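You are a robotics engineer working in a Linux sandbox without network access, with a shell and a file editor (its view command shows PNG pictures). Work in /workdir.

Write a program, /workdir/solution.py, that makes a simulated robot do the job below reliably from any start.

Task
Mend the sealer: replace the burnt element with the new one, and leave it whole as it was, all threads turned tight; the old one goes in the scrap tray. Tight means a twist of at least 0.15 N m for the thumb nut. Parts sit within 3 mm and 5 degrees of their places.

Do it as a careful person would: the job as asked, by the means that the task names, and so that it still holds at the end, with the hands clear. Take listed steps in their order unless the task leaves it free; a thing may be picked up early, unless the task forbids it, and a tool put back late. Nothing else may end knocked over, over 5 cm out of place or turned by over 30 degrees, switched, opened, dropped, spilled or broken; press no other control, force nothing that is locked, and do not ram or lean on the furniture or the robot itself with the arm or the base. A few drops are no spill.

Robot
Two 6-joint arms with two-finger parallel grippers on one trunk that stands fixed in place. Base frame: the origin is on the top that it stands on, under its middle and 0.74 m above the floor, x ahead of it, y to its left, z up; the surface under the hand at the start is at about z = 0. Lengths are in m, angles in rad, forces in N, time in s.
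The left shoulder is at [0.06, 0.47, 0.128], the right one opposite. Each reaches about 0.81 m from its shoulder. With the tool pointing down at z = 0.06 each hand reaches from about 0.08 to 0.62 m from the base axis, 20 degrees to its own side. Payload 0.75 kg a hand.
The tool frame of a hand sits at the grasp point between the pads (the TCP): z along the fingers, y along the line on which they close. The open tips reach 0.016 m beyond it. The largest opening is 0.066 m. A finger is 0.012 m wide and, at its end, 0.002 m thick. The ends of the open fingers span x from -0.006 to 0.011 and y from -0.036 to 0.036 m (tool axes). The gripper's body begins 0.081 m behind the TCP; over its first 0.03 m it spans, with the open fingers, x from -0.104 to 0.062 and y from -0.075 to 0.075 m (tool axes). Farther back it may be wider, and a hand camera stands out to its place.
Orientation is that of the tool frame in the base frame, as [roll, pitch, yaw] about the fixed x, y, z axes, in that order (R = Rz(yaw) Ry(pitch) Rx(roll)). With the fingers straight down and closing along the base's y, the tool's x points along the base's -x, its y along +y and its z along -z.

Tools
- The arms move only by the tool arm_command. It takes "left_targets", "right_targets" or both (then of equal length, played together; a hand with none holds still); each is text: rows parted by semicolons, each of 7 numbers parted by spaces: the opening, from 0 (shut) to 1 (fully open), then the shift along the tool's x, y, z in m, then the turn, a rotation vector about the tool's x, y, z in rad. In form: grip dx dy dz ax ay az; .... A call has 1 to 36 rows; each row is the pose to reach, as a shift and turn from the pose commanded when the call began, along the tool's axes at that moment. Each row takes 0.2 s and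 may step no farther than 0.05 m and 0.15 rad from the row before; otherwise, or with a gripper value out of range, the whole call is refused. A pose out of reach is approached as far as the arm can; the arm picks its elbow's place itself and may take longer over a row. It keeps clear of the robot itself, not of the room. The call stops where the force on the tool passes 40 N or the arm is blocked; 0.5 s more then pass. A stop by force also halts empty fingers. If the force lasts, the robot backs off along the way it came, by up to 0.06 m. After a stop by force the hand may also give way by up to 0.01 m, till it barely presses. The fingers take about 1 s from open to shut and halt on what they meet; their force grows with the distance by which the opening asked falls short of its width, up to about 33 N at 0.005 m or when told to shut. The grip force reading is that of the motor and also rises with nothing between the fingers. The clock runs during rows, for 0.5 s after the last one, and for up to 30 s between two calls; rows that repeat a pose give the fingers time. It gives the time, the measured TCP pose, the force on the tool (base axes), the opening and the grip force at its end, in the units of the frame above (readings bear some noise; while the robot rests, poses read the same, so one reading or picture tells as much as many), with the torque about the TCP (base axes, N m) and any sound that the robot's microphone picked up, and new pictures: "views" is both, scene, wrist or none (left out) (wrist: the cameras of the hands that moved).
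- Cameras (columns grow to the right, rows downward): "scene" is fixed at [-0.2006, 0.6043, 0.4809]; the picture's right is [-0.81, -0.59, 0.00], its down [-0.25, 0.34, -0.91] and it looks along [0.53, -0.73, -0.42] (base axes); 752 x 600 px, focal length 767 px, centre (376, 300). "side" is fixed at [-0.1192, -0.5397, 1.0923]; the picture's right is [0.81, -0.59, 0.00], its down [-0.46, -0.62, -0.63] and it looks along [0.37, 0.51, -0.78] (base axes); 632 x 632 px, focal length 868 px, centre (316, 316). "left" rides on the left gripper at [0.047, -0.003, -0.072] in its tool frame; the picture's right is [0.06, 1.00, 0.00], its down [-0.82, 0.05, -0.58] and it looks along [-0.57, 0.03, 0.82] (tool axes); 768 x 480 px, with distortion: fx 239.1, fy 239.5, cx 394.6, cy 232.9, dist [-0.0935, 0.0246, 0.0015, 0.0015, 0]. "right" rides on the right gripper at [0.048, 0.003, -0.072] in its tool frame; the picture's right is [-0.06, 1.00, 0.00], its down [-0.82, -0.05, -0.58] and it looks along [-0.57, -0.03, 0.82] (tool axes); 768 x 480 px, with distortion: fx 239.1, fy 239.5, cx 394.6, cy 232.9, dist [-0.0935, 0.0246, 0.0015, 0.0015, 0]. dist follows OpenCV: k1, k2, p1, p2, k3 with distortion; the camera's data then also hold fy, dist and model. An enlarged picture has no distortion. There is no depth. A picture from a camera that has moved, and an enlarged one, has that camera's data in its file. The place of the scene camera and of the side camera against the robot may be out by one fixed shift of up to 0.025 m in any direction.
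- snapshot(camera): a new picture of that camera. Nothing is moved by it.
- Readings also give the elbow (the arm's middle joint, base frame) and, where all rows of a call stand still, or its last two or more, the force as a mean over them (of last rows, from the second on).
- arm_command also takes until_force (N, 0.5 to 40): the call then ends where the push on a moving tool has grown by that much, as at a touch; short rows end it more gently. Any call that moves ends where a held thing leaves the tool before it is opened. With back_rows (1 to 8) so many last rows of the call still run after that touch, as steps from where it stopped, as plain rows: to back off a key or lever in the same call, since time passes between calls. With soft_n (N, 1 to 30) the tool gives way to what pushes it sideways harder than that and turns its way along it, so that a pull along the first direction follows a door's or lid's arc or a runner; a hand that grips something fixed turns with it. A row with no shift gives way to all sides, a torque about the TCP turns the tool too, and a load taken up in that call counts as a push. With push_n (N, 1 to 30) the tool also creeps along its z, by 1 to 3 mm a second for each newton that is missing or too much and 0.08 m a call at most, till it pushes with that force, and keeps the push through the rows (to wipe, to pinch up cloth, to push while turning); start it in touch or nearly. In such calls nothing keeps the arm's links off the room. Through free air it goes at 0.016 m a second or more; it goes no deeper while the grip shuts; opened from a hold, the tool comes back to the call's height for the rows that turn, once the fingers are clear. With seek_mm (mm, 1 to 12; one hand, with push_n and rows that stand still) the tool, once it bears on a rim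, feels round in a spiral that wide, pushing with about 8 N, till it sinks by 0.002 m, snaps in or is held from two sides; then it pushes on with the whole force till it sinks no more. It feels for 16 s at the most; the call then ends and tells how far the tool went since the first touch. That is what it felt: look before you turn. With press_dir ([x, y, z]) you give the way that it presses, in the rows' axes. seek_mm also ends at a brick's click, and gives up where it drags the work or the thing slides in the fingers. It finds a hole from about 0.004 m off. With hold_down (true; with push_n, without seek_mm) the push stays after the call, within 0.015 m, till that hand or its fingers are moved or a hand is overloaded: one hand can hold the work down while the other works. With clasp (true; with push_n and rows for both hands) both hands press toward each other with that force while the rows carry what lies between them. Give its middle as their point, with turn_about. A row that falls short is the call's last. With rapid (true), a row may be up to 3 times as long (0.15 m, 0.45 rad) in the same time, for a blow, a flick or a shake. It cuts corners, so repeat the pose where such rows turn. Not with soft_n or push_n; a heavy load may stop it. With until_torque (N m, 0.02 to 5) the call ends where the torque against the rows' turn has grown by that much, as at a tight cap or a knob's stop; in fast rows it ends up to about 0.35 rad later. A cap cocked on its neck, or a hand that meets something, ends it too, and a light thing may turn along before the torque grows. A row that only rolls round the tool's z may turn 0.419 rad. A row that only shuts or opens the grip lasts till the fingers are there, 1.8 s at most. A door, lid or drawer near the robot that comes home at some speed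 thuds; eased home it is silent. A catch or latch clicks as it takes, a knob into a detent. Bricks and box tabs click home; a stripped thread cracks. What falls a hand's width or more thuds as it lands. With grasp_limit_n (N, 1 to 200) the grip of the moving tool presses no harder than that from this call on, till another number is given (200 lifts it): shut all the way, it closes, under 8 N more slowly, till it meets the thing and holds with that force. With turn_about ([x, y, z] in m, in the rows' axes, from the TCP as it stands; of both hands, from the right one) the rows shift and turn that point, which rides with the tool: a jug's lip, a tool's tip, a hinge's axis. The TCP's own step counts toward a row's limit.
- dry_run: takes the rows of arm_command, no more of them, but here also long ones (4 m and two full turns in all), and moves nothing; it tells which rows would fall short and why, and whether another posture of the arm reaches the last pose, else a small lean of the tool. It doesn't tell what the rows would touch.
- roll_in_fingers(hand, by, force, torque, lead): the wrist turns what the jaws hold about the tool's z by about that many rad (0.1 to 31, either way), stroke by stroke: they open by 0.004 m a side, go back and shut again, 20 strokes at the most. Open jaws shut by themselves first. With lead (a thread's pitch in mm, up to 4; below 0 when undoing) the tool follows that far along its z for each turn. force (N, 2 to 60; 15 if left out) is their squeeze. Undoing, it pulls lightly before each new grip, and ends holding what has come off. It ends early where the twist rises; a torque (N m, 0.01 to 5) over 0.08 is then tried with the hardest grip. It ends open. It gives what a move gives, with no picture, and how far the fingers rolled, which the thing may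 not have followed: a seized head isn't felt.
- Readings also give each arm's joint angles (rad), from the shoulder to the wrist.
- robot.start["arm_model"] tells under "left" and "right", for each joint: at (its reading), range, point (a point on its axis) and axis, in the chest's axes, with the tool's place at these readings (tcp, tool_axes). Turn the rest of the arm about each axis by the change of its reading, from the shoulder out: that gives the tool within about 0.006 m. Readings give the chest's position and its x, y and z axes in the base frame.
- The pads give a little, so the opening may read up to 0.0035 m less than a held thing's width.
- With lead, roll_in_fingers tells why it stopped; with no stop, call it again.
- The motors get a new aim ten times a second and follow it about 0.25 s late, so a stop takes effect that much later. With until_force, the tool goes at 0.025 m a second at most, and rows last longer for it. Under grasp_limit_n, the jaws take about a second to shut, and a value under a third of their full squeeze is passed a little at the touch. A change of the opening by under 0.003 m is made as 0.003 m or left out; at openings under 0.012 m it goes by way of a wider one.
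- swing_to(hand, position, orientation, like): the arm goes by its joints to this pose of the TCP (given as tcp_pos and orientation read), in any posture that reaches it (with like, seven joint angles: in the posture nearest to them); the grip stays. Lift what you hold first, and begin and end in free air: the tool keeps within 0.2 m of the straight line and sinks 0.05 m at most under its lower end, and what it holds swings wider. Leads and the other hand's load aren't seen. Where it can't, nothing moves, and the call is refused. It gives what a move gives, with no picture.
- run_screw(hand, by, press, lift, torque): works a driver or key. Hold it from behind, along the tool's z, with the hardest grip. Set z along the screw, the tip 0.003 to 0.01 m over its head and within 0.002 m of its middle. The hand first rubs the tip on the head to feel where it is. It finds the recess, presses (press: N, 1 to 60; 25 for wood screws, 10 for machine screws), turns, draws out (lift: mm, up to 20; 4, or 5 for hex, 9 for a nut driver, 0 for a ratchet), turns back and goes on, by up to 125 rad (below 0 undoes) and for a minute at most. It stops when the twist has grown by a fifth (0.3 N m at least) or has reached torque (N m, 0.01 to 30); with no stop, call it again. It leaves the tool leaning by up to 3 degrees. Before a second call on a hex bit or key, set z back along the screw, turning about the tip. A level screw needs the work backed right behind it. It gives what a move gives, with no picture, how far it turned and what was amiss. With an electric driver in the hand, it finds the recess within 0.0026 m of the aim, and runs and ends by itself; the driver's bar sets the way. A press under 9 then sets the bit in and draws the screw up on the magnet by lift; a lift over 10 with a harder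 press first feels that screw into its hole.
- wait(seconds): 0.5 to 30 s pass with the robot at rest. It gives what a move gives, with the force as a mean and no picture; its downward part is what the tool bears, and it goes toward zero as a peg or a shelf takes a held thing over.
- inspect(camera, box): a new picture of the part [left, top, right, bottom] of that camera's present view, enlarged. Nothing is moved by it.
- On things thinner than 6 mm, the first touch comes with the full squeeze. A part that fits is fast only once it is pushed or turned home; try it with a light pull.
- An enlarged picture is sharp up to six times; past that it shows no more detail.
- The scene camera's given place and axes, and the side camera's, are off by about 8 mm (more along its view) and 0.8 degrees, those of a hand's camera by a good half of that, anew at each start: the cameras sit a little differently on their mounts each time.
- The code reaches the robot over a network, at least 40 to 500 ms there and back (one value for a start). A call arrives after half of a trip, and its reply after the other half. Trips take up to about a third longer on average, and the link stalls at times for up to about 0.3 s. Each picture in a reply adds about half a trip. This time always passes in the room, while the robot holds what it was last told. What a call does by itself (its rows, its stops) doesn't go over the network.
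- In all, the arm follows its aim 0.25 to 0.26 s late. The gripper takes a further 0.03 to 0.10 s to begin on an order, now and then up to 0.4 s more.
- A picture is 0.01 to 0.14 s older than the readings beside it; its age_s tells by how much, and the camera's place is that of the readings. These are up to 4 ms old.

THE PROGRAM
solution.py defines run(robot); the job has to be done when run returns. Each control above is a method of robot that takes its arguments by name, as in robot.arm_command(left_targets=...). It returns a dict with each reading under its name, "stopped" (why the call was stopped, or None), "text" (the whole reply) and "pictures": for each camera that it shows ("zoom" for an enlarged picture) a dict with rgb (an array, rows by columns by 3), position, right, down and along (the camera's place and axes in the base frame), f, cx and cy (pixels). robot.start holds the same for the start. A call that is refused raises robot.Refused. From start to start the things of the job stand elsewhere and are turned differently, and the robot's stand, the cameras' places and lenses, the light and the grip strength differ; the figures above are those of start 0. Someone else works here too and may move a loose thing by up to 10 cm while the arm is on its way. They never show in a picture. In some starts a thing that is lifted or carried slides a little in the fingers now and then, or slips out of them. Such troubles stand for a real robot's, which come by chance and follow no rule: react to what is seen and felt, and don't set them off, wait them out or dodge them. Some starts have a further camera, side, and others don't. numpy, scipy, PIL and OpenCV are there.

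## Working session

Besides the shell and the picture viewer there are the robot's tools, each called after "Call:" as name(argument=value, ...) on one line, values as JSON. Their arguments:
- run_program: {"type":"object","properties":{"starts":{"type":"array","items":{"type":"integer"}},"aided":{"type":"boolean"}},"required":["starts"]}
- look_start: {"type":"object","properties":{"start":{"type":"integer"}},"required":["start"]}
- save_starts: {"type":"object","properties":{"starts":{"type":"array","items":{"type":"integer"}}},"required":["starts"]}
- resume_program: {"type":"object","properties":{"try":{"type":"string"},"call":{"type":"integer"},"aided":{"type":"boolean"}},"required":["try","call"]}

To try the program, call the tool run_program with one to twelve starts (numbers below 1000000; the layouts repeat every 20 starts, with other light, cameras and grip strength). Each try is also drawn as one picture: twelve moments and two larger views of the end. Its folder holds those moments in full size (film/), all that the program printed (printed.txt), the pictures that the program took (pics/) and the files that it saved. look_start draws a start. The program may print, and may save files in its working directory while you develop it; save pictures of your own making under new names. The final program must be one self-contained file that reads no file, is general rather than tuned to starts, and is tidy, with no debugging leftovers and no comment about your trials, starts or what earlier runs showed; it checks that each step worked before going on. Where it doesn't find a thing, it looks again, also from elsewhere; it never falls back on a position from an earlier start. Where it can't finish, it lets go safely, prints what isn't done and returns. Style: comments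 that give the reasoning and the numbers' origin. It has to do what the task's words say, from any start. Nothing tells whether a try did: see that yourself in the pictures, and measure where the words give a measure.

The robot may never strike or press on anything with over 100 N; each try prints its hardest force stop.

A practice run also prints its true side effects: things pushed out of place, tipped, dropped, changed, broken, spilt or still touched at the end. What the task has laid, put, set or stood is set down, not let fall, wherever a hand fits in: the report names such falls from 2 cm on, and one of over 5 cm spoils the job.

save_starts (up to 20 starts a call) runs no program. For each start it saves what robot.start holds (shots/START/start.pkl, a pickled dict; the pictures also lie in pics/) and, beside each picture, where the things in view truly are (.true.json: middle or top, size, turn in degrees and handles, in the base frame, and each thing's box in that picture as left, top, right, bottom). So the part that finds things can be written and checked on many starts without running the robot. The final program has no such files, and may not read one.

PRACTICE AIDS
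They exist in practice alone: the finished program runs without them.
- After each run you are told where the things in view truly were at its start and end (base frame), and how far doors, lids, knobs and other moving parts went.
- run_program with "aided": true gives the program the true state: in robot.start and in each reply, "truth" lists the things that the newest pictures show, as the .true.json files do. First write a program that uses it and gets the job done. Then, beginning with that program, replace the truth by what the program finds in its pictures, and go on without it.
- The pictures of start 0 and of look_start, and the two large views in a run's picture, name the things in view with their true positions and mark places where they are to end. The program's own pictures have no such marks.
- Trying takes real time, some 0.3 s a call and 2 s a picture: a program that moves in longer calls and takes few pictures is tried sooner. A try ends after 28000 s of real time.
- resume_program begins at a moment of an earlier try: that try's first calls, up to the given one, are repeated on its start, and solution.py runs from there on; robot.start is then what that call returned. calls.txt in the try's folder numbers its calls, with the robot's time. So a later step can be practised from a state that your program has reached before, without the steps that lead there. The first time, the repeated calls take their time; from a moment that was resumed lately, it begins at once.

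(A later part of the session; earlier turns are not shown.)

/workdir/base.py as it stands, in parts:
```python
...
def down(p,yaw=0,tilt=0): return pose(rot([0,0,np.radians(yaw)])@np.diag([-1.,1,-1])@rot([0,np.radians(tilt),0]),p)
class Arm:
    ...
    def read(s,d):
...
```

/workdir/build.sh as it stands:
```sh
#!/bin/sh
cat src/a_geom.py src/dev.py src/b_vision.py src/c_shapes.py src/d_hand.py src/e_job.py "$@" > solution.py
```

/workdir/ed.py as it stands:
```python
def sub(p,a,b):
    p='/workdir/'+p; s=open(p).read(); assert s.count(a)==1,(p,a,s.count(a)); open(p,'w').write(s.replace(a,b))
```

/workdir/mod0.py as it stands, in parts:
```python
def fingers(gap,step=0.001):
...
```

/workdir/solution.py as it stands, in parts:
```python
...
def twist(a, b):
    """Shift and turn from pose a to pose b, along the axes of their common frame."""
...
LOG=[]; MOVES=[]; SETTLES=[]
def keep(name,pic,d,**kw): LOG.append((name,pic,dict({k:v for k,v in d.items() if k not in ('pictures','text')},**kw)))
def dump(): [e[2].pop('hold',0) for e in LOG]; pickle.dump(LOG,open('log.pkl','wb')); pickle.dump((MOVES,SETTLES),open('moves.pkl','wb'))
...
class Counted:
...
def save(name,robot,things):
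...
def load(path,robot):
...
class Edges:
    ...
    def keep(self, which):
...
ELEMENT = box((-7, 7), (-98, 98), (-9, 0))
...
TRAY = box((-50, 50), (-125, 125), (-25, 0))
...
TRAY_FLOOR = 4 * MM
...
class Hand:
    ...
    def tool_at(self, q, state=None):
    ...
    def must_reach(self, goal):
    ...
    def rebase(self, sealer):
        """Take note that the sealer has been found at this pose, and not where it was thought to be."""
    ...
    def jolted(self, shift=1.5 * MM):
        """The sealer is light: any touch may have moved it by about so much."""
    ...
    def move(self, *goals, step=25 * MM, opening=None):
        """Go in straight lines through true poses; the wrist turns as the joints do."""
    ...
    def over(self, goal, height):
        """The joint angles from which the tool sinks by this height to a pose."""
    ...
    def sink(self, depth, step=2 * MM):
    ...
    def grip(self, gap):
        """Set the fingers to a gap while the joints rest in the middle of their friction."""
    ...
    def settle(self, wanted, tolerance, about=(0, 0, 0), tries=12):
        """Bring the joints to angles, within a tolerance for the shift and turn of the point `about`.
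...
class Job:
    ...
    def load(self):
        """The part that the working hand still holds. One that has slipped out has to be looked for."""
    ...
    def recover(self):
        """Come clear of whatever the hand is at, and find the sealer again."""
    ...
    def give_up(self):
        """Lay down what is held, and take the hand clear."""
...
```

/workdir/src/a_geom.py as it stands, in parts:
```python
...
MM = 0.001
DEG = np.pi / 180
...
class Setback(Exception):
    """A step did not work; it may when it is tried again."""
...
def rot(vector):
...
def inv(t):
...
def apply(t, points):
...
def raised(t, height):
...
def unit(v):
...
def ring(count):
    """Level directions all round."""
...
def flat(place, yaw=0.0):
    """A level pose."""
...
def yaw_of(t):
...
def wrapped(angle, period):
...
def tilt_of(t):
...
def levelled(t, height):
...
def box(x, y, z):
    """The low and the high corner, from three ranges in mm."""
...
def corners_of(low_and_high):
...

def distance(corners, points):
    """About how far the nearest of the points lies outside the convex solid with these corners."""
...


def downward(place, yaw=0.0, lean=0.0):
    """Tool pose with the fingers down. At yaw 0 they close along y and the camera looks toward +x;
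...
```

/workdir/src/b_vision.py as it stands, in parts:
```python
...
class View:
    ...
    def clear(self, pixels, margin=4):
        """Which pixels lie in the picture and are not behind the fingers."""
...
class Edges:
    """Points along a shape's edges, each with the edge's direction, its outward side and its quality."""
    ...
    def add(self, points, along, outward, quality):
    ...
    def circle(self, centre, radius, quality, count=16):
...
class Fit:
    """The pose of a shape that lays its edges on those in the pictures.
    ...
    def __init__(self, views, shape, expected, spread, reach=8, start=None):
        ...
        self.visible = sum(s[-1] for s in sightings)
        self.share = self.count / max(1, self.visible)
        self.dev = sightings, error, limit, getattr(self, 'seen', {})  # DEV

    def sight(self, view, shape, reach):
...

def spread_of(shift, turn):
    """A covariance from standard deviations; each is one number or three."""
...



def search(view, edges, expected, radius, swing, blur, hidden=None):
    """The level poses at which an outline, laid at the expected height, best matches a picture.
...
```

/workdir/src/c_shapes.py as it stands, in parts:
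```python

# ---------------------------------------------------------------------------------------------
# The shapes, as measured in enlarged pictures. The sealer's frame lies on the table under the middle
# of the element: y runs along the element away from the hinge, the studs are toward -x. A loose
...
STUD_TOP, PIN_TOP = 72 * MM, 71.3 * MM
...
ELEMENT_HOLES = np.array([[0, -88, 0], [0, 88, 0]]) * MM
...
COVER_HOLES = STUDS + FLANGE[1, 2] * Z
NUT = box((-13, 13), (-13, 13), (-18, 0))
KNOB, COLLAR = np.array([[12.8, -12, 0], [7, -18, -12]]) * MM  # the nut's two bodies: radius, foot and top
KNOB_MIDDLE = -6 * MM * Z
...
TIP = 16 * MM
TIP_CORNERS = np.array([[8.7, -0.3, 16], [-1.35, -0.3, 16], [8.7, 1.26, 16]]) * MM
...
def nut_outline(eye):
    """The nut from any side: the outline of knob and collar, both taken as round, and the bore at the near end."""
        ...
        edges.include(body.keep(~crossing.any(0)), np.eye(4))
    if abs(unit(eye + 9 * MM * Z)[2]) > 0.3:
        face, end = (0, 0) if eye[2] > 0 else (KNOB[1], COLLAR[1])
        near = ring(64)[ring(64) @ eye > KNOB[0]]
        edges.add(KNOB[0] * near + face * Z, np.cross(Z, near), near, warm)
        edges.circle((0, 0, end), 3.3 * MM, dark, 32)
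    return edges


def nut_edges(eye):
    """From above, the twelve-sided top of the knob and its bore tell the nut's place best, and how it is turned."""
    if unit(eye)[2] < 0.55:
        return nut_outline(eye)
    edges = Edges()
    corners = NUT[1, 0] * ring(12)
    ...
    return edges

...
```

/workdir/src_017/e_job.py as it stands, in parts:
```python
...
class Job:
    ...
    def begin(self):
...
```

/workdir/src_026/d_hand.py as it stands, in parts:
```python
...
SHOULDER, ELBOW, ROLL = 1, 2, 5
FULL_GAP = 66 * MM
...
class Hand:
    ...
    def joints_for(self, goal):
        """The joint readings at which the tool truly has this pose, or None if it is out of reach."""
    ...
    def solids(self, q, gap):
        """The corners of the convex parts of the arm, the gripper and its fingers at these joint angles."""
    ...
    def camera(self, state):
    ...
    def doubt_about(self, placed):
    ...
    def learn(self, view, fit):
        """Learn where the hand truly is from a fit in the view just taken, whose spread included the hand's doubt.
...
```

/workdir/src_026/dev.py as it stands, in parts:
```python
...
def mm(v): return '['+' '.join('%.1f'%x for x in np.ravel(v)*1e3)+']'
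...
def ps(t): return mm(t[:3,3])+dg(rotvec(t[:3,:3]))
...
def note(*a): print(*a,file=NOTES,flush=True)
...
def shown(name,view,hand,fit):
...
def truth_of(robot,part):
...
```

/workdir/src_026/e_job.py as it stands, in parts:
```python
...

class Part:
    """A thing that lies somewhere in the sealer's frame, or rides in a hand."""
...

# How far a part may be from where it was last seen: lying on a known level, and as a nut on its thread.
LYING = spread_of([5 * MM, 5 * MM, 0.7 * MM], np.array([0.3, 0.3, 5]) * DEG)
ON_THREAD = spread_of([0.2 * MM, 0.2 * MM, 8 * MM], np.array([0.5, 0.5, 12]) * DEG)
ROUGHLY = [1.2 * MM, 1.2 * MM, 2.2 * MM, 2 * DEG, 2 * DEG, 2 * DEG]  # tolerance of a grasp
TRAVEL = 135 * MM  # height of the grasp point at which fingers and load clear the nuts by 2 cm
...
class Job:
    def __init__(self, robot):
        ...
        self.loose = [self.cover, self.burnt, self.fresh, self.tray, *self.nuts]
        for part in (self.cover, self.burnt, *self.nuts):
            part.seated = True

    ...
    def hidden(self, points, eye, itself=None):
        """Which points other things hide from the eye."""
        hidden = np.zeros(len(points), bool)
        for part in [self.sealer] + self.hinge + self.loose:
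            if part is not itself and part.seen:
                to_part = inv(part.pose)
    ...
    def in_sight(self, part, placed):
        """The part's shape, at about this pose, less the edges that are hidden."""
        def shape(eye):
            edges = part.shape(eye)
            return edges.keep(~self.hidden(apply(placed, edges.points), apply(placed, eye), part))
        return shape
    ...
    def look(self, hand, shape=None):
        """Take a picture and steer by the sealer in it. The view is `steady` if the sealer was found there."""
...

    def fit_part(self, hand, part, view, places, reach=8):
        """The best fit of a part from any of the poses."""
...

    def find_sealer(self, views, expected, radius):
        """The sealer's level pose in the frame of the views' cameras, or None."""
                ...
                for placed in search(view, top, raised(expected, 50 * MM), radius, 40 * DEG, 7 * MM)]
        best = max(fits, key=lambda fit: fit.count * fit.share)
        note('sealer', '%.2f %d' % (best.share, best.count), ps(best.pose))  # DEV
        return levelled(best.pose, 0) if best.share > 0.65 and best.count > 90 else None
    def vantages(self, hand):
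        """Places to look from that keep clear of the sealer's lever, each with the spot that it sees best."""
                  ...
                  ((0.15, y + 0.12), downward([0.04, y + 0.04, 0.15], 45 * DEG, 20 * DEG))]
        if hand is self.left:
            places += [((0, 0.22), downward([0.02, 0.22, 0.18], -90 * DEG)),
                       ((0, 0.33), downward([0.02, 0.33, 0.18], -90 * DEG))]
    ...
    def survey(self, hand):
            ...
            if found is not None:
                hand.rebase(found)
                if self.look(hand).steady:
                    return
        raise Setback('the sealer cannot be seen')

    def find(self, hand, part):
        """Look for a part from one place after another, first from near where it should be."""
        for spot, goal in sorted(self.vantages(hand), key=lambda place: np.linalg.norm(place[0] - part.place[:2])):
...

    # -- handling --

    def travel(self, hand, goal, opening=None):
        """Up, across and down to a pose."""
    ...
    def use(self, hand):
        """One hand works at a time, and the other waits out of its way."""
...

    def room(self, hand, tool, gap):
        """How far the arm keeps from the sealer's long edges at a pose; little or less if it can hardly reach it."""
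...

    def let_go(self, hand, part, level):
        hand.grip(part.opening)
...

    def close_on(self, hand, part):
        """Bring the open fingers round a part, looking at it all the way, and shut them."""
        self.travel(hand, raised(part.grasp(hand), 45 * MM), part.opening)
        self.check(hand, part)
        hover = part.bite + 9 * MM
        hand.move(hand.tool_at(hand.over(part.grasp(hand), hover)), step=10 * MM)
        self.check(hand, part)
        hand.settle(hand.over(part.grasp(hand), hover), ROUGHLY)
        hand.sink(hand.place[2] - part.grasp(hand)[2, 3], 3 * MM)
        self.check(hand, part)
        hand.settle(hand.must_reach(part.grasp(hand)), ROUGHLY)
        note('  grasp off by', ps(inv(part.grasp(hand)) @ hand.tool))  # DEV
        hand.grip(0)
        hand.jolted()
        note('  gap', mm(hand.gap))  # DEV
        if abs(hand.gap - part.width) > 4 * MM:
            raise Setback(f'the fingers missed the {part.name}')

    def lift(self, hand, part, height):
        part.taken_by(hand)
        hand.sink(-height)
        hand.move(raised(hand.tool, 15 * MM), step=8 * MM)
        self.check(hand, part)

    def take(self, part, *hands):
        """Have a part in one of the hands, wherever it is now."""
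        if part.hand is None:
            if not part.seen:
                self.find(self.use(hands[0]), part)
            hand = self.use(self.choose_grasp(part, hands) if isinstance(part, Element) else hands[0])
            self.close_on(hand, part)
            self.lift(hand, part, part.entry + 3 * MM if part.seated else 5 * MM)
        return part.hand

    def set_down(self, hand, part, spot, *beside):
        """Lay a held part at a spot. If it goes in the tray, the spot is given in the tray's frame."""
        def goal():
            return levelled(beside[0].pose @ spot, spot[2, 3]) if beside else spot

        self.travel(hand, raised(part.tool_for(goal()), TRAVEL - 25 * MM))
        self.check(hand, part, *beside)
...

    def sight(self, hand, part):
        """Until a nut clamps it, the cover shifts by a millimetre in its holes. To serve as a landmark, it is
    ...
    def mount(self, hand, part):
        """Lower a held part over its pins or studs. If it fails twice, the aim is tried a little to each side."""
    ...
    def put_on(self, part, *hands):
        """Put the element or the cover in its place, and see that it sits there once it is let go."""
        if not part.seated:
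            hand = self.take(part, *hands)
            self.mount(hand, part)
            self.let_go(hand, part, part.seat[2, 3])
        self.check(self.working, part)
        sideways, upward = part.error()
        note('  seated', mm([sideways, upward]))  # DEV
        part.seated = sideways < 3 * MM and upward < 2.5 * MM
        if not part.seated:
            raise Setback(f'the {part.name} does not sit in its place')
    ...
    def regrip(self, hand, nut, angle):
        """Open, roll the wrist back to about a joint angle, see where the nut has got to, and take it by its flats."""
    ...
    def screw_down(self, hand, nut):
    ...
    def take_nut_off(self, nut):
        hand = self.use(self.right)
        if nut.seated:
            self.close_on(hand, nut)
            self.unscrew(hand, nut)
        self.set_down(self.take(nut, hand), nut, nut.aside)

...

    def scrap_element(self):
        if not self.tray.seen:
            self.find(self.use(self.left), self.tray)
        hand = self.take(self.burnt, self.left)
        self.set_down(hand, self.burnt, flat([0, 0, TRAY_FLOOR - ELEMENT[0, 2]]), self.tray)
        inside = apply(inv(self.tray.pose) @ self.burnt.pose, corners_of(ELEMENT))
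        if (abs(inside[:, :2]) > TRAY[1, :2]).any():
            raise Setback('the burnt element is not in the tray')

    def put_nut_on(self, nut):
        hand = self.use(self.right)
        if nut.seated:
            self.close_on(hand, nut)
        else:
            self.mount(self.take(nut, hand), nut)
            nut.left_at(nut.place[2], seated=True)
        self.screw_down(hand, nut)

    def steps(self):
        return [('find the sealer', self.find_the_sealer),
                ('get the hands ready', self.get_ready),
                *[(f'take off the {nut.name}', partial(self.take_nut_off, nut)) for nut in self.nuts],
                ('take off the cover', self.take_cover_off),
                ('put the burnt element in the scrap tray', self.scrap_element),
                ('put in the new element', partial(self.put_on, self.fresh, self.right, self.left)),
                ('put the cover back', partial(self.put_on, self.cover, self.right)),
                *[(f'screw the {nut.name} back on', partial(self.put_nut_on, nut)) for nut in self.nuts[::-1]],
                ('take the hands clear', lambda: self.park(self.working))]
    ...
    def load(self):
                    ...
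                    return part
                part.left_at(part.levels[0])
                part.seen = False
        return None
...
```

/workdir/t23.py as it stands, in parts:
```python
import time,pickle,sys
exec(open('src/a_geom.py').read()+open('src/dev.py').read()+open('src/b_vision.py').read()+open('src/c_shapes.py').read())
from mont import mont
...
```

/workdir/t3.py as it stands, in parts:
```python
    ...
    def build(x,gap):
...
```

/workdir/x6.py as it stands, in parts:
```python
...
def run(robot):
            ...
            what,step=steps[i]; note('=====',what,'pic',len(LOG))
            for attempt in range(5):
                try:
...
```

```bash
cd /workdir && python - <<'E'
from ed import sub
J='src/e_job.py'
sub('src/c_shapes.py','''    if abs(unit(eye + 9 * MM * Z)[2]) > 0.3:
        face, end = (0, 0) if eye[2] > 0 else (KNOB[1], COLLAR[1])
        near = ring(64)[ring(64) @ eye > KNOB[0]]
        edges.add(KNOB[0] * near + face * Z, np.cross(Z, near), near, warm)
        edges.circle((0, 0, end), 3.3 * MM, dark, 32)
''','''    steepness = abs(unit(eye - KNOB_MIDDLE)[2])
    face, end = (0, 0) if eye[2] > 0 else (KNOB[1], COLLAR[1])
    if steepness > 0.55:
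        near = ring(64)[ring(64) @ eye > KNOB[0]]
        edges.add(KNOB[0] * near + face * Z, np.cross(Z, near), near, warm)
    if steepness > 0.3:
        edges.circle((0, 0, end), 3.3 * MM, dark, 32)
''')
sub('src/c_shapes.py','''    """From above, the twelve-sided top of the knob and its bore tell the nut's place best, and how it is turned."""
    if unit(eye)[2] < 0.55:
        return nut_outline(eye)
''','''    """The twelve-sided top of the knob and its bore: they tell an upright nut's place best, and how it is turned."""
''')
sub('src/b_vision.py',"        self.share = self.count / max(1, self.visible)\n","        self.share = self.count / max(1, self.visible)\n        self.merit = self.count * self.share\n")
sub('src/b_vision.py','''def spread_of(shift''','''def best_of(fits):
    return max(fits, key=lambda fit: fit.merit)


def spread_of(shift''')
sub('src/a_geom.py','''def distance(corners''','''def wire_frame(low_and_high, step=8 * MM):
    """Points along the twelve edges of a box."""
    return np.concatenate([np.linspace(a, b, 2 + int(np.linalg.norm(b - a) / step))
                           for a, b in itertools.combinations(corners_of(low_and_high), 2) if (a != b).sum() == 1])


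def distance(corners''')
s=open(J).read()
a=s.index('class Part:'); b=s.index('# ---------------------------------------------------------------------------------------------\n# The job')
s=s[:a]+'''# How far a part may be from where it was last seen: lying flat on a known level, lying anyhow, and on its thread.
FLAT = spread_of([5 * MM, 5 * MM, 0.7 * MM], np.array([0.3, 0.3, 5]) * DEG)
ASKEW = spread_of(5 * MM, 7 * DEG)
ON_THREAD = spread_of([0.2 * MM, 0.2 * MM, 8 * MM], np.array([0.5, 0.5, 12]) * DEG)


class Part:
    """A thing that lies somewhere in the sealer's frame, or rides in a hand."""

    swing, blur = 90 * DEG, 2.5 * MM  # through what turn, and how finely, it is searched for
    end, lean = 1, 0.0  # how it is to be taken

    def __init__(self, name, edges, boxes, placed, levels=(), seen=True):
        """`levels` are the heights that its top may have when it lies flat."""
        self.name, self.edges, self.boxes, self.levels = name, edges, boxes, levels
        self.hand, self.held, self.first_held, self.lying = None, None, None, placed
        self.level = placed[2, 3]  # the height of its top where what it lies on fixes that; None if it lies askew
        self.seen, self.seated = seen, False

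    @property
    def pose(self):
        return self.lying if self.hand is None else self.hand.tool @ self.held

    @pose.setter
    def pose(self, placed):
        if self.hand is None:
            self.lying = placed
        else:
            self.held = inv(self.hand.tool) @ placed

    @property
    def place(self):
        return self.pose[:3, 3]

    def lowest(self, placed):
        return min(apply(placed, corners_of(low_and_high))[:, 2].min() for low_and_high in self.boxes)

    def shape(self, placed):
        """The edges to know it by, when it has about this pose."""
        return self.edges

    def expected(self):
        """Where it should be, and the spread of that."""
        if self.hand:
            return self.hand.tool @ self.first_held, self.loose
        return (self.pose, ASKEW) if self.level is None else (levelled(self.pose, self.level), FLAT)

    def guesses(self, placed):
        """Where a fit should begin. Long edges say nothing of a slide along them, or a rocking in the fingers."""
        pivot = pose(-self.end * self.offset * Y)
        rocked = [pivot @ pose(axes=rot(angle * DEG * X)) @ inv(pivot) for angle in (-3.5, 3.5) if self.hand]
        return [placed @ change for change in [pose(slide * MM * Y) for slide in (0, -4, 4, -9, 9)] + rocked]

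    def sightings(self, view, around, radius, swing, hidden):
        """Level poses near one at which a picture shows something like it."""
        edges = self.edges(apply(inv(around), view.camera[:3, 3]))
        return search(view, edges, around, radius, swing, self.blur, hidden)

    def falls(self, placed):
        """How it may lie after a fall, if it was sighted at this level pose."""
        return [placed]

    def grasp_options(self):
        """Each way to take it: its end, the tool's lean, and how awkward that is."""
        return [(1, 0.0, 0)]

    def hold(self):
        """The tool's pose on the part. The fingers close across it, off its middle and toward one `end`,
        so that the camera looks down the hole there."""
        return downward([0, -self.end * self.offset, TIP - self.bite], self.end * 90 * DEG)

    def grasp(self, hand):
        """The tool's pose for taking it. A leaning tool rolls the part square to its pads as they shut."""
        middle = pose(self.boxes[0][0, 2] / 2 * Z)
        return self.pose @ middle @ pose(axes=rot(-self.lean * Y)) @ inv(middle) @ self.hold()

    def gripped(self):
        return self.hand is not None and self.hand.opening == 0 and abs(self.hand.gap - self.width) < 4 * MM

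    def taken_by(self, hand):
        self.held = self.first_held = inv(self.hold())
        self.hand, self.seated = hand, False

    def left_at(self, level, seated=False):
        self.lying, self.hand, self.level, self.lean, self.seated = self.pose, None, level, 0.0, seated

    def tool_for(self, placed):
        """The tool's pose that brings the held part to a pose."""
        return placed @ inv(self.held)

    def error(self):
        """How far its holes are from their places at the worst, sideways and upward."""
        apart = apply(self.pose, self.holes) - apply(self.seat, self.holes)
        return np.linalg.norm(apart[:, :2], axis=1).max(), apart[:, 2].max()

    def in_place(self):
        sideways, upward = self.error()
        return sideways < 3 * MM and upward < 2.5 * MM and tilt_of(self.pose) < 5 * DEG


# Of each kind of part: `bite` is how far the fingertips reach below its top; that is as far as there is room, since
# things may slide in the fingers. It meets its pins or studs at `entry` above its seat, and then goes down by `drop`.
# `tolerance` is for its shift and turn on the way there, and is less than half of the play. `loose` is how far it may
# sit from its usual place in the fingers.

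class Tray(Part):
    blur, offset = 5 * MM, 0.0

    def in_place(self):
        return False


class Element(Part):
    width, opening, bite, offset = 14 * MM, 30 * MM, 7.5 * MM, 40 * MM
    seat, holes = flat([0, 0, 73 * MM]), ELEMENT_HOLES
    entry = drop = PIN_TOP - 64 * MM
    aside = flat([24 * MM, 0, 67 * MM])
    loose = spread_of([0.7 * MM, 5 * MM, 3 * MM], np.array([4, 0.7, 0.8]) * DEG)
    tolerance = [0.7 * MM, 0.7 * MM, 2 * MM, 1.2 * DEG, 2 * DEG, 0.45 * DEG]

    def grasp_options(self):
        """Stretched over the sealer, the right elbow comes down by the lever. The other end of the element,
        or a lean of the tool toward the robot, keeps it clear."""
        return [(end, lean * DEG, abs(lean) / 5) for end in (1, -1) for lean in range(-5, 21, 5)]


class Cover(Part):
    swing = 60 * DEG
    width, opening, bite, offset = 25 * MM, 40 * MM, 13 * MM, 20 * MM
    seat, holes = flat([0, 0, 77 * MM]), COVER_HOLES
    entry = drop = STUD_TOP - 58 * MM
    aside = flat([-0.11, 0, 19 * MM])
    loose = spread_of([0.7 * MM, 5 * MM, 3 * MM], np.array([4, 2, 0.8]) * DEG)
    tolerance = [0.8 * MM, 0.8 * MM, 2 * MM, 1.2 * DEG, 1.5 * DEG, 0.6 * DEG]


class Nut(Part):
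    swing, blur, width = 0.0, 5 * MM, 25 * MM
    holes = np.zeros((1, 3))
    entry, drop = STUD_TOP - 61 * MM, 4.5 * MM  # the thread begins 4.5 mm below the stud's tip
    tolerance = [0.55 * MM, 0.55 * MM, 2 * MM, 1.5 * DEG, 1.5 * DEG, 20 * DEG]

    def __init__(self, name, stud, aside):
        self.seat, self.aside = flat(stud + 79 * MM * Z), flat([*aside, 18 * MM])
        super().__init__(name, nut_edges, [NUT * [0.95, 0.95, 1]], self.seat, np.array([18, 79, 88]) * MM)
        self.toppled = False

    def at_stud(self):
        return np.linalg.norm(self.place - self.seat[:3, 3]) < 15 * MM

    @property
    def opening(self):
        """At its stud, a finger opened any wider would not pass between it and the cover's channel."""
        return 31 * MM if self.at_stud() else 42 * MM

    @property
    def bite(self):
        """At its stud, the fingers thicken into the channel if their tips go lower than 71 mm."""
        return np.clip(self.place[2] - 71 * MM, 8 * MM, 13 * MM) if self.at_stud() else 13 * MM

    @property
    def loose(self):
        return ASKEW if self.toppled else spread_of([3 * MM, 0.7 * MM, 4 * MM], np.array([1.5, 1.5, 8]) * DEG)

    def lowest(self, placed):
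        rims = [radius * ring(24) + height * Z for radius, *heights in (KNOB, COLLAR) for height in heights]
        return apply(placed, np.concatenate(rims))[:, 2].min()

    def shape(self, placed):
        toppled = self.toppled if self.hand else tilt_of(placed) > 12 * DEG
        return nut_outline if toppled else nut_edges

    def expected(self):
        if self.seated:
            return flat([*self.seat[:2, 3], self.place[2]], yaw_of(self.pose)), ON_THREAD
        return super().expected()

    def guesses(self, placed):
        turns = (0, 10, -10) if self.shape(placed) is nut_edges else (0,)
        return [placed @ flat([0, 0, 0], turn * DEG) for turn in turns]

    def sightings(self, view, around, radius, swing, hidden):
        """However it lies, it shows as a brass spot round the middle of its knob."""
        spot = Edges()
        spot.circle((0, 0, 0), 12 * MM, brass, 24)
        places = search(view, spot, flat(apply(around, KNOB_MIDDLE)), radius, 0, self.blur, hidden)
        return [placed @ pose(-KNOB_MIDDLE) for placed in places[:2]]

    def falls(self, placed):
        """On the rims of collar and knob, on its side, against something, or upside down."""
        turns = [tilt * DEG * axis for tilt, count in ((47, 12), (90, 12), (135, 8), (180, 1)) for axis in ring(count)]
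        return [placed @ pose(KNOB_MIDDLE, rot(turn)) @ pose(-KNOB_MIDDLE) for turn in turns]

    def grasp_options(self):
        """`end` counts twelfths of a turn. A nut on its side is best taken from behind its collar."""
        if 12 * DEG < tilt_of(self.pose) < 165 * DEG:
            return [(0, 0.0, 0), (6, 0.0, 8)]
        return [(end, 0.0, abs(end) / 2) for end in range(-5, 7)]

    def hold(self):
        """On two of its flats."""
        return downward([0, 0, TIP - self.bite], 15 * DEG)

    def grasp(self, hand):
        tilt, yaw = tilt_of(self.pose), hand.facing + self.end * 30 * DEG
        if tilt < 12 * DEG:
            return downward(self.place + (TIP - self.bite) * Z, yaw + wrapped(yaw_of(self.pose) + 15 * DEG, 30 * DEG))
        if tilt < 165 * DEG:
            yaw = np.arctan2(self.pose[1, 2], self.pose[0, 2]) + self.end * 30 * DEG
        # The knob's middle comes between the pads, 7 mm from their tips if these stay 3 mm above the ground.
        tool = downward(apply(self.pose, KNOB_MIDDLE), yaw, self.lean) @ pose([-2 * MM, 0, 7 * MM - TIP])
        return raised(tool, max(0, self.lowest(self.pose) + 3 * MM - apply(tool, TIP_CORNERS)[:, 2].min()))

    def taken_by(self, hand):
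        self.toppled, held = tilt_of(self.pose) > 12 * DEG, inv(hand.tool) @ self.pose
        super().taken_by(hand)
        if self.toppled:
            self.held = self.first_held = held

    def tool_for(self, placed):
        """An upright nut may be turned any way; the hand keeps its camera toward its shoulder."""
        turn = 0 if self.toppled else self.hand.facing + np.pi - yaw_of(placed @ inv(self.held))
        return placed @ flat([0, 0, 0], turn) @ inv(self.held)

    def in_place(self):
        """It is on its stud, whether on the thread or not."""
        sideways, upward = self.error()
        return sideways < 3 * MM and upward < 9 * MM and tilt_of(self.pose) < 12 * DEG


'''+s[b:]
open(J,'w').write(s)
sub(J,'''# How far a part may be from where it was last seen: lying on a known level, and as a nut on its thread.
LYING = spread_of([5 * MM, 5 * MM, 0.7 * MM], np.array([0.3, 0.3, 5]) * DEG)
ON_THREAD = spread_of([0.2 * MM, 0.2 * MM, 8 * MM], np.array([0.5, 0.5, 12]) * DEG)
''','')
sub(J,"            edges = part.shape(eye)\n","            edges = part.shape(placed)(eye)\n")
s=open(J).read()
a=s.index('    def fit_part('); b=s.index('    def find_sealer(')
s=s[:a]+'''    def fit_part(self, hand, part, view, expected, spread, reach=8):
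        """The best fit of a part that should be near a pose; a held one is sought where it was last."""
        placed = part.pose if part.hand else expected
        if not part.hand:
            spread = spread + hand.doubt_about(expected)
        return best_of(Fit([view], self.in_sight(part, placed), expected, spread, reach, guess) for guess in part.guesses(placed))

    def seek(self, hand, part, view, around, radius, swing, reach):
        """The best fit of a loose part within a radius of a level pose. It is taken to lie flat on that level,
        unless that fits poorly and a fall explains the picture better. The fit's `level` is None then."""
        places = part.sightings(view, around, radius, swing, lambda points: self.hidden(points, view.camera[:3, 3], part))
        fit = best_of(self.fit_part(hand, part, view, placed, FLAT, reach) for placed in places)
        fit.level = around[2, 3]
        if fit.share < 0.85:
            higher = best_of(self.fit_part(hand, part, view, placed, FLAT + spread_of(8 * MM * Z, 0), reach) for placed in places)
            other = higher if higher.share > 0.85 else best_of(
                self.fit_part(hand, part, view, fall, ASKEW, reach) for placed in places for fall in part.falls(placed))
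            note('    flat %.2f %d higher %.2f %d other %.2f %d' % (fit.share, fit.count, higher.share, higher.count, other.share, other.count))  # DEV
            if other.merit > 1.15 * fit.merit:
                fit, other.level = other, None
        return fit

    def measure(self, hand, part, view):
        """See exactly where a part is that is about where it should be."""
        expected, spread = part.expected()
        fit = self.fit_part(hand, part, view, expected, spread)
        fit.level = part.level
        if fit.share < 0.8:
            if part.hand or part.seated:
                other = self.fit_part(hand, part, view, expected, spread, 20)
                other.level = part.level
            else:
                other = self.seek(hand, part, view, part.upright_at(expected), 25 * MM, part.swing / 6, 8)
            fit = best_of([fit, other])
        good = fit.share > (0.55 if fit.level is None else 0.62) and fit.count > 25
        shown(part.name, view, None, fit)  # DEV
        old = part.pose  # DEV
        if good:
            part.pose, part.level, part.seen = fit.pose if part.hand else hand.learn(view, fit), fit.level, True
        note('  measure' if good else '  MISS', part.name, '%.2f %d' % (fit.share, fit.count), ps(part.pose if good else fit.pose), 'ASKEW' * (fit.level is None), 'moved', mm(fit.pose[:3, 3] - old[:3, 3]), 'held ' + ps(inv(part.first_held) @ part.held) if part.hand else '', truth_of(self.robot, part))  # DEV
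        return good

    def check(self, hand, *parts):
        """Look, and see that the parts are about where they were. A held part that the lamp's glare hides
        is taken to sit as before, as long as the fingers stand at its width."""
        view = self.look(hand)
        for part in parts:
            if not (view.steady if part is self.sealer else self.measure(hand, part, view) or part.gripped()):
                part.seen = part is self.sealer
                raise Setback(f'the {part.name} is not where it was')

'''+s[b:]
a=s.index('    def find(self'); b=s.index('    # -- handling --')
s=s[:a]+'''    def find(self, part, hand):
        """If a part has been lost from sight, look for it from one place after another, the nearest first."""
        if part.seen:
            return
        self.use(hand)
        for spot, goal in sorted(self.vantages(hand), key=lambda place: np.linalg.norm(place[0] - part.place[:2])):
            self.travel(hand, goal, FULL_GAP if hand.opening > 0 else None)
            view = self.look(hand)
            fits = []
            for level in part.levels:
                around = flat([*spot, level], 90 * DEG if part is self.tray else 0)
                fits.append(self.seek(hand, part, view, around, 0.18, part.swing, 5))
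                note('  find', part.name, mm(level), '%.2f %d' % (fits[-1].share, fits[-1].count), ps(fits[-1].pose), 'ASKEW' * (fits[-1].level is None), truth_of(self.robot, part))  # DEV
                if fits[-1].share > 0.85 and fits[-1].count > 0.7 * len(part.edges(Z).points):
                    break
            fit = best_of(fits)
            shown(part.name, view, None, fit)  # DEV
            if fit.share > 0.7 and fit.count > 0.45 * len(part.edges(Z).points):
                part.pose, part.level, part.seen = hand.learn(view, fit), fit.level, True
                part.seated = part.in_place()
                return
        raise Setback(f'the {part.name} cannot be found')

'''+s[b:]
a=s.index('    def room(self'); b=s.index('    def let_go(')
s=s[:a]+'''    def room(self, hand, tool, part):
        """How far the arm keeps from the edges of all other things when it takes a part with this pose of the tool;
        little or less if it can hardly reach it."""
        q = hand.joints_for(tool)
        if q is None:
            return -1
        edges = np.concatenate([apply(other.pose, wire_frame(low_and_high)) for other in self.things
                                if other.seen and other is not part for low_and_high in other.boxes])
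        play = min(q[ELBOW] - 0.35, hand.chain.range[ROLL, 1] - abs(q[ROLL]) - 0.05)  # 0.2 rad of it count as 16 mm
        return min([0.08 * play] + [distance(solid, edges) for solid in hand.solids(q, part.opening)])

    def choose_grasp(self, part, hands):
        """Of the grasps with room enough, the plainest. Gives the hand for it."""
        def merit(option):
            hand, (part.end, part.lean, awkward) = option
            room = min(self.room(hand, raised(part.grasp(hand), height), part) for height in (0, 45 * MM))
            awkward += (part.end * hand.facing < 0) + (hand is not self.working)
            return min(room, 15 * MM) - awkward * MM, room

        choice = max(itertools.product(hands, part.grasp_options()), key=merit)
        note('grasp', choice[0].side, choice[1], mm(merit(choice)))  # DEV
        if merit(choice)[1] < -8 * MM:  # the arm's solids are drawn that much too large
            raise Setback(f'no hand has room to take the {part.name}')
        return choice[0]

'''+s[b:]
open(J,'w').write(s)
sub(J,"        for part in [self.sealer] + self.hinge + self.loose:\n","        for part in self.things:\n")
sub(J,"        for part in (self.cover, self.burnt, *self.nuts):\n            part.seated = True","        self.things = [self.sealer, *self.hinge, *self.loose]\n        for part in (self.cover, self.burnt, *self.nuts):\n            part.seated = True")
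sub(J,"        best = max(fits, key=lambda fit: fit.count * fit.share)\n","        best = best_of(fits)\n")
sub(J,'''    def sightings(self, view, around, radius, swing, hidden):
        """Level poses''','''    def upright_at(self, placed):
        """The level pose nearest to one."""
        return levelled(placed, placed[2, 3])

    def sightings(self, view, around, radius, swing, hidden):
        """Level poses''')
sub(J,'''    def sightings(self, view, around, radius, swing, hidden):
        """However''','''    def upright_at(self, placed):
        return flat(apply(placed, KNOB_MIDDLE) - KNOB_MIDDLE)

    def sightings(self, view, around, radius, swing, hidden):
        """However''')
E
grep -n "symmetry\|self.find(\|LYING\|\.shape(" src/e_job.py
```

```text
188:        turns = (0, 10, -10) if self.shape(placed) is nut_edges else (0,)
286:            edges = part.shape(placed)(eye)
512:                self.find(self.use(hands[0]), part)
594:        wanted[ROLL] = angle + wrapped(wanted[ROLL] - angle, nut.symmetry)
683:            self.find(self.use(self.left), self.tray)
```

```bash
cd /workdir && python - <<'E'
from ed import sub
J='src/e_job.py'
s=open(J).read()
a=s.index('    def close_on(self'); b=s.index('    def sight(self')
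s=s[:a]+'''    def close_on(self, hand, part):
        """Bring the open fingers round a part, looking at it all the way, and shut them."""
        def sighted_grasp():
            self.check(hand, part)
            change = abs(twist(planned, part.grasp(hand)))
            if change[:3].max() > 30 * MM or change[3:].max() > 35 * DEG:
                raise Setback(f'the {part.name} lies otherwise than it seemed')
            return part.grasp(hand)

        planned, hover = part.grasp(hand), part.bite + 9 * MM
        self.travel(hand, raised(planned, 45 * MM), part.opening)
        hand.move(hand.tool_at(hand.over(sighted_grasp(), hover)), step=10 * MM)
        hand.settle(hand.over(sighted_grasp(), hover), ROUGHLY)
        hand.sink(hand.place[2] - part.grasp(hand)[2, 3], 3 * MM)
        hand.settle(hand.must_reach(sighted_grasp()), ROUGHLY)
        note('  grasp off by', ps(inv(part.grasp(hand)) @ hand.tool))  # DEV
        hand.grip(0)
        hand.jolted()
        note('  gap', mm(hand.gap))  # DEV
        if abs(hand.gap - part.width) > 4 * MM:
            raise Setback(f'the fingers missed the {part.name}')

    def lift(self, hand, part, height):
        part.taken_by(hand)
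        hand.sink(-height)
        hand.move(raised(hand.tool, 15 * MM), step=8 * MM)
        self.check(hand, part)

    def take(self, part, *hands):
        """Have a part upright in one of the hands, wherever and however it lies now."""
        for _ in range(6):
            if part.hand is None:
                self.find(part, hands[0])
                hand = self.use(self.choose_grasp(part, hands))
                self.close_on(hand, part)
                self.lift(hand, part, part.entry + 3 * MM)
            if not part.toppled:
                return part.hand
            self.tip_up(part.hand, part)
        raise Setback(f'the {part.name} does not come upright')

    def tip_up(self, hand, nut):
        """Set a toppled nut down on the free table, with the tool leaning so as to right it. It then drops into the
        nearest pose in which it can rest; from over 120 degrees that would be upside down again."""
        spots = [downward([-0.14, -0.01, 0], hand.facing, lean) @ nut.held for lean in (0, *np.linspace(*LEANS, 17))]
        spot = min(spots, key=lambda spot: min(tilt_of(spot), 120 * DEG))
        self.set_down(hand, nut, raised(spot, -nut.lowest(spot)))

    def set_down(self, hand, part, spot, *beside):
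        """Lay a held part at a spot. If it goes in the tray, the spot is given in the tray's frame."""
        def goal():
            return levelled(beside[0].pose, 0) @ spot if beside else spot

        self.travel(hand, raised(part.tool_for(goal()), TRAVEL - 25 * MM))
        self.check(hand, part, *beside)
        hand.move(raised(part.tool_for(goal()), 30 * MM))
        self.check(hand, part)
        hand.move(hand.tool_at(hand.over(part.tool_for(goal()), 9 * MM)), step=7 * MM)
        hand.sink(part.lowest(part.pose) - part.lowest(spot) + 2 * MM)
        note('  set down', ps(inv(goal()) @ part.pose), hand.force)  # DEV
        self.let_go(hand, part, None if part.toppled else spot[2, 3])
        hand.move(raised(hand.tool, 70 * MM))
        if part.toppled:
            part.seen = False
        else:
            self.check(hand, *beside, part)

'''+s[b:]
open(J,'w').write(s)
sub(J,"    end, lean = 1, 0.0  # how it is to be taken\n","    end, lean = 1, 0.0  # how it is to be taken\n    toppled = False  # whether it was not upright when it was last taken\n")
sub(J,"        self.toppled = False\n\n    def at_stud","\n    def at_stud")
sub(J,"    swing, blur, width = 0.0, 5 * MM, 25 * MM\n","    swing, blur, width, end = 0.0, 5 * MM, 25 * MM, 0\n")
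sub(J,"    swing = 60 * DEG\n","    swing = 180 * DEG\n")
sub(J,"        self.lying, self.hand, self.level, self.lean, self.seated = self.pose, None, level, 0.0, seated","        self.lying, self.hand, self.level, self.seated = self.pose, None, level, seated\n        self.end, self.lean = type(self).end, 0.0")
sub(J,'''        """`end` counts twelfths of a turn. A nut on its side is best taken from behind its collar."""
        if 12 * DEG < tilt_of(self.pose) < 165 * DEG:
            return [(0, 0.0, 0), (6, 0.0, 8)]
        return [(end, 0.0, abs(end) / 2) for end in range(-5, 7)]
''','''        """`end` counts twelfths of a turn. A toppled nut is best taken so that the tool can lean far to right it."""
        tilt = tilt_of(self.pose)
        ends = {0: 0, 6: 4} if 12 * DEG < tilt < 165 * DEG else {end: abs(end) / 2 for end in range(-5, 7)}
        leans = {LEANS[0]: 0, 0.0: 8} if tilt > 65 * DEG else {0.0: 0}
        return [(end, lean, ends[end] + leans[lean]) for end in ends for lean in leans
                if lean == 0 or end == 0 or tilt > 165 * DEG]
''')
sub(J,'''# How far a part may be from''','''LEANS = -35 * DEG, 45 * DEG  # at which the gripper's housing, and its camera, still clear the table by 2 cm

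# How far a part may be from''')
sub(J,"wrapped(wanted[ROLL] - angle, nut.symmetry)","wrapped(wanted[ROLL] - angle, 30 * DEG)")
sub(J,'''        return best_of(Fit([view], self.in_sight(part, placed), expected, spread, reach, guess) for guess in part.guesses(placed))
''','''        fit = best_of(Fit([view], self.in_sight(part, placed), expected, spread, reach, guess) for guess in part.guesses(placed))
        for twin in self.loose:
            if type(twin) is type(part) and twin is not part and twin.seen and np.linalg.norm(twin.place - fit.pose[:3, 3]) < 12 * MM:
                fit.share = fit.merit = 0
        return fit
''')
sub(J,'''        if not part.seated:
            hand = self.take(part, *hands)
            self.mount(hand, part)
            self.let_go(hand, part, part.seat[2, 3])
        self.check(self.working, part)
        sideways, upward = part.error()
        note('  seated', mm([sideways, upward]))  # DEV
        part.seated = sideways < 3 * MM and upward < 2.5 * MM
''','''        self.find(part, hands[0])
        if not part.seated:
            hand = self.take(part, *hands)
            self.mount(hand, part)
            self.let_go(hand, part, part.seat[2, 3])
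        self.check(self.working, part)
        note('  seated', mm(part.error()))  # DEV
        part.seated = part.in_place()
''')
sub(J,'''        hand = self.use(self.right)
        if nut.seated:
            self.close_on(hand, nut)
            self.unscrew''','''        hand = self.use(self.right)
        self.find(nut, hand)
        if nut.seated:
            self.close_on(hand, nut)
            self.unscrew''')
s=open(J).read()
a=s.index('    def scrap_element(self'); b=s.index('    def steps(self')
s=s[:a]+'''    def scrap_element(self):
        def in_tray():
            corners = apply(inv(self.tray.pose) @ self.burnt.pose, corners_of(ELEMENT))
            return self.burnt.hand is None and (abs(corners[:, :2]) < TRAY[1, :2]).all() and (corners[:, 2] < 0).all()

        for part in (self.tray, self.burnt):
            self.find(part, self.left)
        if not in_tray():
            hand = self.take(self.burnt, self.left)
            self.set_down(hand, self.burnt, flat([0, 0, TRAY_FLOOR - ELEMENT[0, 2]]), self.tray)
        if not in_tray():
            raise Setback('the burnt element is not in the tray')

    def put_nut_on(self, nut):
        hand = self.use(self.right)
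        self.find(nut, hand)
        if nut.seated:
            self.close_on(hand, nut)
        else:
            self.mount(self.take(nut, hand), nut)
            off_axis = np.linalg.norm(apply(nut.held, [0 * Z, NUT[0] * Z])[:, :2], axis=1).max()
            nut.left_at(nut.place[2], seated=True)
            if off_axis > 3 * MM:  # it has slid in the fingers, and the wrist would crank it round the stud
                self.regrip(hand, nut, hand.q[ROLL])
        self.screw_down(hand, nut)

'''+s[b:]
open(J,'w').write(s)
sub(J,"                part.left_at(part.levels[0])\n","                part.left_at(None)\n")
sub(J,'''        if hand is self.left:
            places += [((0, 0.22)''','''        if hand is self.right:
            places += [((-0.16, -0.22), downward([-0.17, -0.22, 0.15], hand.facing)),
                       ((-0.13, 0.12), downward([-0.14, 0.08, 0.175]))]
        else:
            places += [((0, 0.22)''')
sub(J,'''                hand.rebase(found)
                if self.look(hand).steady:
''','''                hand.rebase(found)
                if self.surveyed and np.linalg.norm(found[:2, 3]) > 25 * MM:  # it has been moved, and what lay beside it has not
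                    for part in self.loose:
                        if part.hand is None and not part.seated:
                            part.pose = inv(found) @ part.pose
                if self.look(hand).steady:
''') if False else None
E
sed -i 's/for attempt in range(5)/for attempt in range(8)/' x6.py
cat > dry.py <<'E'
# static check: build and compile, list undefined names
import subprocess,sys
r=subprocess.run([sys.executable,'-m','pyflakes','solution.py'],capture_output=True,text=True); print(r.stdout[-1500:],r.stderr[-200:])
compile(open('solution.py').read(),'s','exec')
E
sed -i "s#^FROM=.*#FROM='/workdir/runs/025_start1/ck_9.pkl'#" x6.py; sh build.sh x6.py; python dry.py; grep -n "def revive" -A12 src/dev.py | head -3
```

```text
 
python3.13: No module named pyflakes
45:def revive(o,robot,refs):
46-    if type(o) is tuple and o and type(o[0]) is str:
47-        if o[0]=='@robot': return robot
```

```bash
cd /workdir && cat > x6.py <<'E'

FROM=None
LOST=None
def shim(job,robot):
    job.things=[job.sealer,*job.hinge,*job.loose]
    for p in job.things:
        if 'shape' in p.__dict__: p.edges=p.__dict__.pop('shape'); p.first_held=None
    if LOST:
        h=job.working; h.take(robot.wait(seconds=.5)); h.commanded,h.anchored,h.opening=h.read,False,0
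        p=eval(LOST); p.seen=p.seated=False; p.level=None; job.recover()
def run(robot):
    k=0
    if FROM: robot,(job,k)=load(FROM,robot); shim(job,robot)
    else: robot=Counted(robot); job=Job(robot)
    steps=job.steps()
    try:
        for i in range(k,len(steps)):
            what,step=steps[i]; note('=====',what,'pic',len(LOG))
            for attempt in range(8):
                try:
                    if attempt: job.recover()
                    step(); break
                except (Setback,robot.Refused) as e:
                    print('SETBACK',what,':',str(e)[:90],'call',robot.n); note('SETBACK',e,'call',robot.n)
                    keep('scene',robot.snapshot(camera='scene')['pictures']['scene'],{})
            else:
                job.give_up(); print('NOT DONE',what); return
            save(str(i+1),robot,[job,i+1])
        print('DONE')
    finally: dump()
E
cat > res.sh <<'E'
#!/bin/sh
# res.sh [ck [lost-expr]] : build solution.py for a resume
f=None; l=None; [ -n "$1" ] && f="'/workdir/runs/$1.pkl'"; [ -n "$2" ] && l="'$2'"
sed "s#^FROM=.*#FROM=$f#; s#^LOST=.*#LOST=$l#" ${3:-x6.py} > my/drv.py; sh build.sh my/drv.py
E
cat > n.sh <<'E'
#!/bin/sh
# n.sh run [width] : the notes, short
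grep -v "settle\|CLOSE\|^anchor" runs/$1*/notes.txt -h | sed 's/thumb nut at the /nut_/; s/  measure /  m /; s/ element/_el/; s/-0\.0\b/0/g; s/\b0\.0\b/0/g; s/\.0\b//g' | cut -c1-${2:-165}
E
chmod +x res.sh n.sh; ./res.sh 025_start1/ck_9 'job.nuts[0]'
```

```text
(no output)
```

Call:
resume_program(try="025_start1", call=398, aided=true)

```text
start 1: the program ran to its end; ended at 1231 s after 121 calls; force stops 0; side effects: none; picture: runs/031_start1/film.png
truly, at the start (base frame, m): new element middle [0.436, -0.189, 0.021], turned -59.0 degrees; element cover middle [0.278, -0.065, 0.067], turned -90.0 degrees; thumb nut middle [0.263, 0.005, 0.07], turned -90.0 degrees; thumb nut middle [0.263, -0.135, 0.07], turned -90.0 degrees; burnt element middle [0.297, -0.065, 0.069], turned -90.0 degrees; scrap top [0.327, 0.175, 0.004], turned -90.0 degrees; spare sealer arm middle [0.297, -0.35, 0.25], turned to 125.0 degrees (shut 0.0, open 125.0); spare sealer middle [0.291, -0.09, 0.056], turned -90.0 degrees; element rest middle [0.436, -0.189, 0.008], turned -59.0 degrees; scrap tray middle [0.327, 0.175, 0.013], turned -90.0 degrees; leaflet middle [0.621, -0.058, 0.133], turned -86.0 degrees; bottle cap middle [0.237, 0.405, 0.011], turned 90.0 degrees
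truly, at the end (base frame, m): 
truly, parts that move: spare sealer arm turns from 0 (shut) to 125 (open) degrees: 125 at the start, 125 to 125 on the way, 125 at the end
SETBACK screw the thumb nut at the hinge back on : the thumb nut at the hinge is not where it was call 401
SETBACK screw the thumb nut at the hinge back on : the thumb nut at the hinge is not where it was call 415
SETBACK screw the thumb nut at the hinge back on : the thumb nut at the hinge is not where it was call 429
SETBACK screw the thumb nut at the hinge back on : the thumb nut at the hinge is not where it was call 443
SETBACK screw the thumb nut at the hinge back on : the thumb nut at the hinge is not where it was call 457
SETBACK screw the thumb nut at the hinge back on : the thumb nut at the hinge is not where it was call 471
SETBACK screw the thumb nut at the hinge back on : the thumb nut at the hinge is not where it was call 485
SETBACK screw the thumb nut at the hinge back on : the thumb nut at the hinge is not where it was call 499
NOT DONE screw the thumb nut at the hinge back on
```

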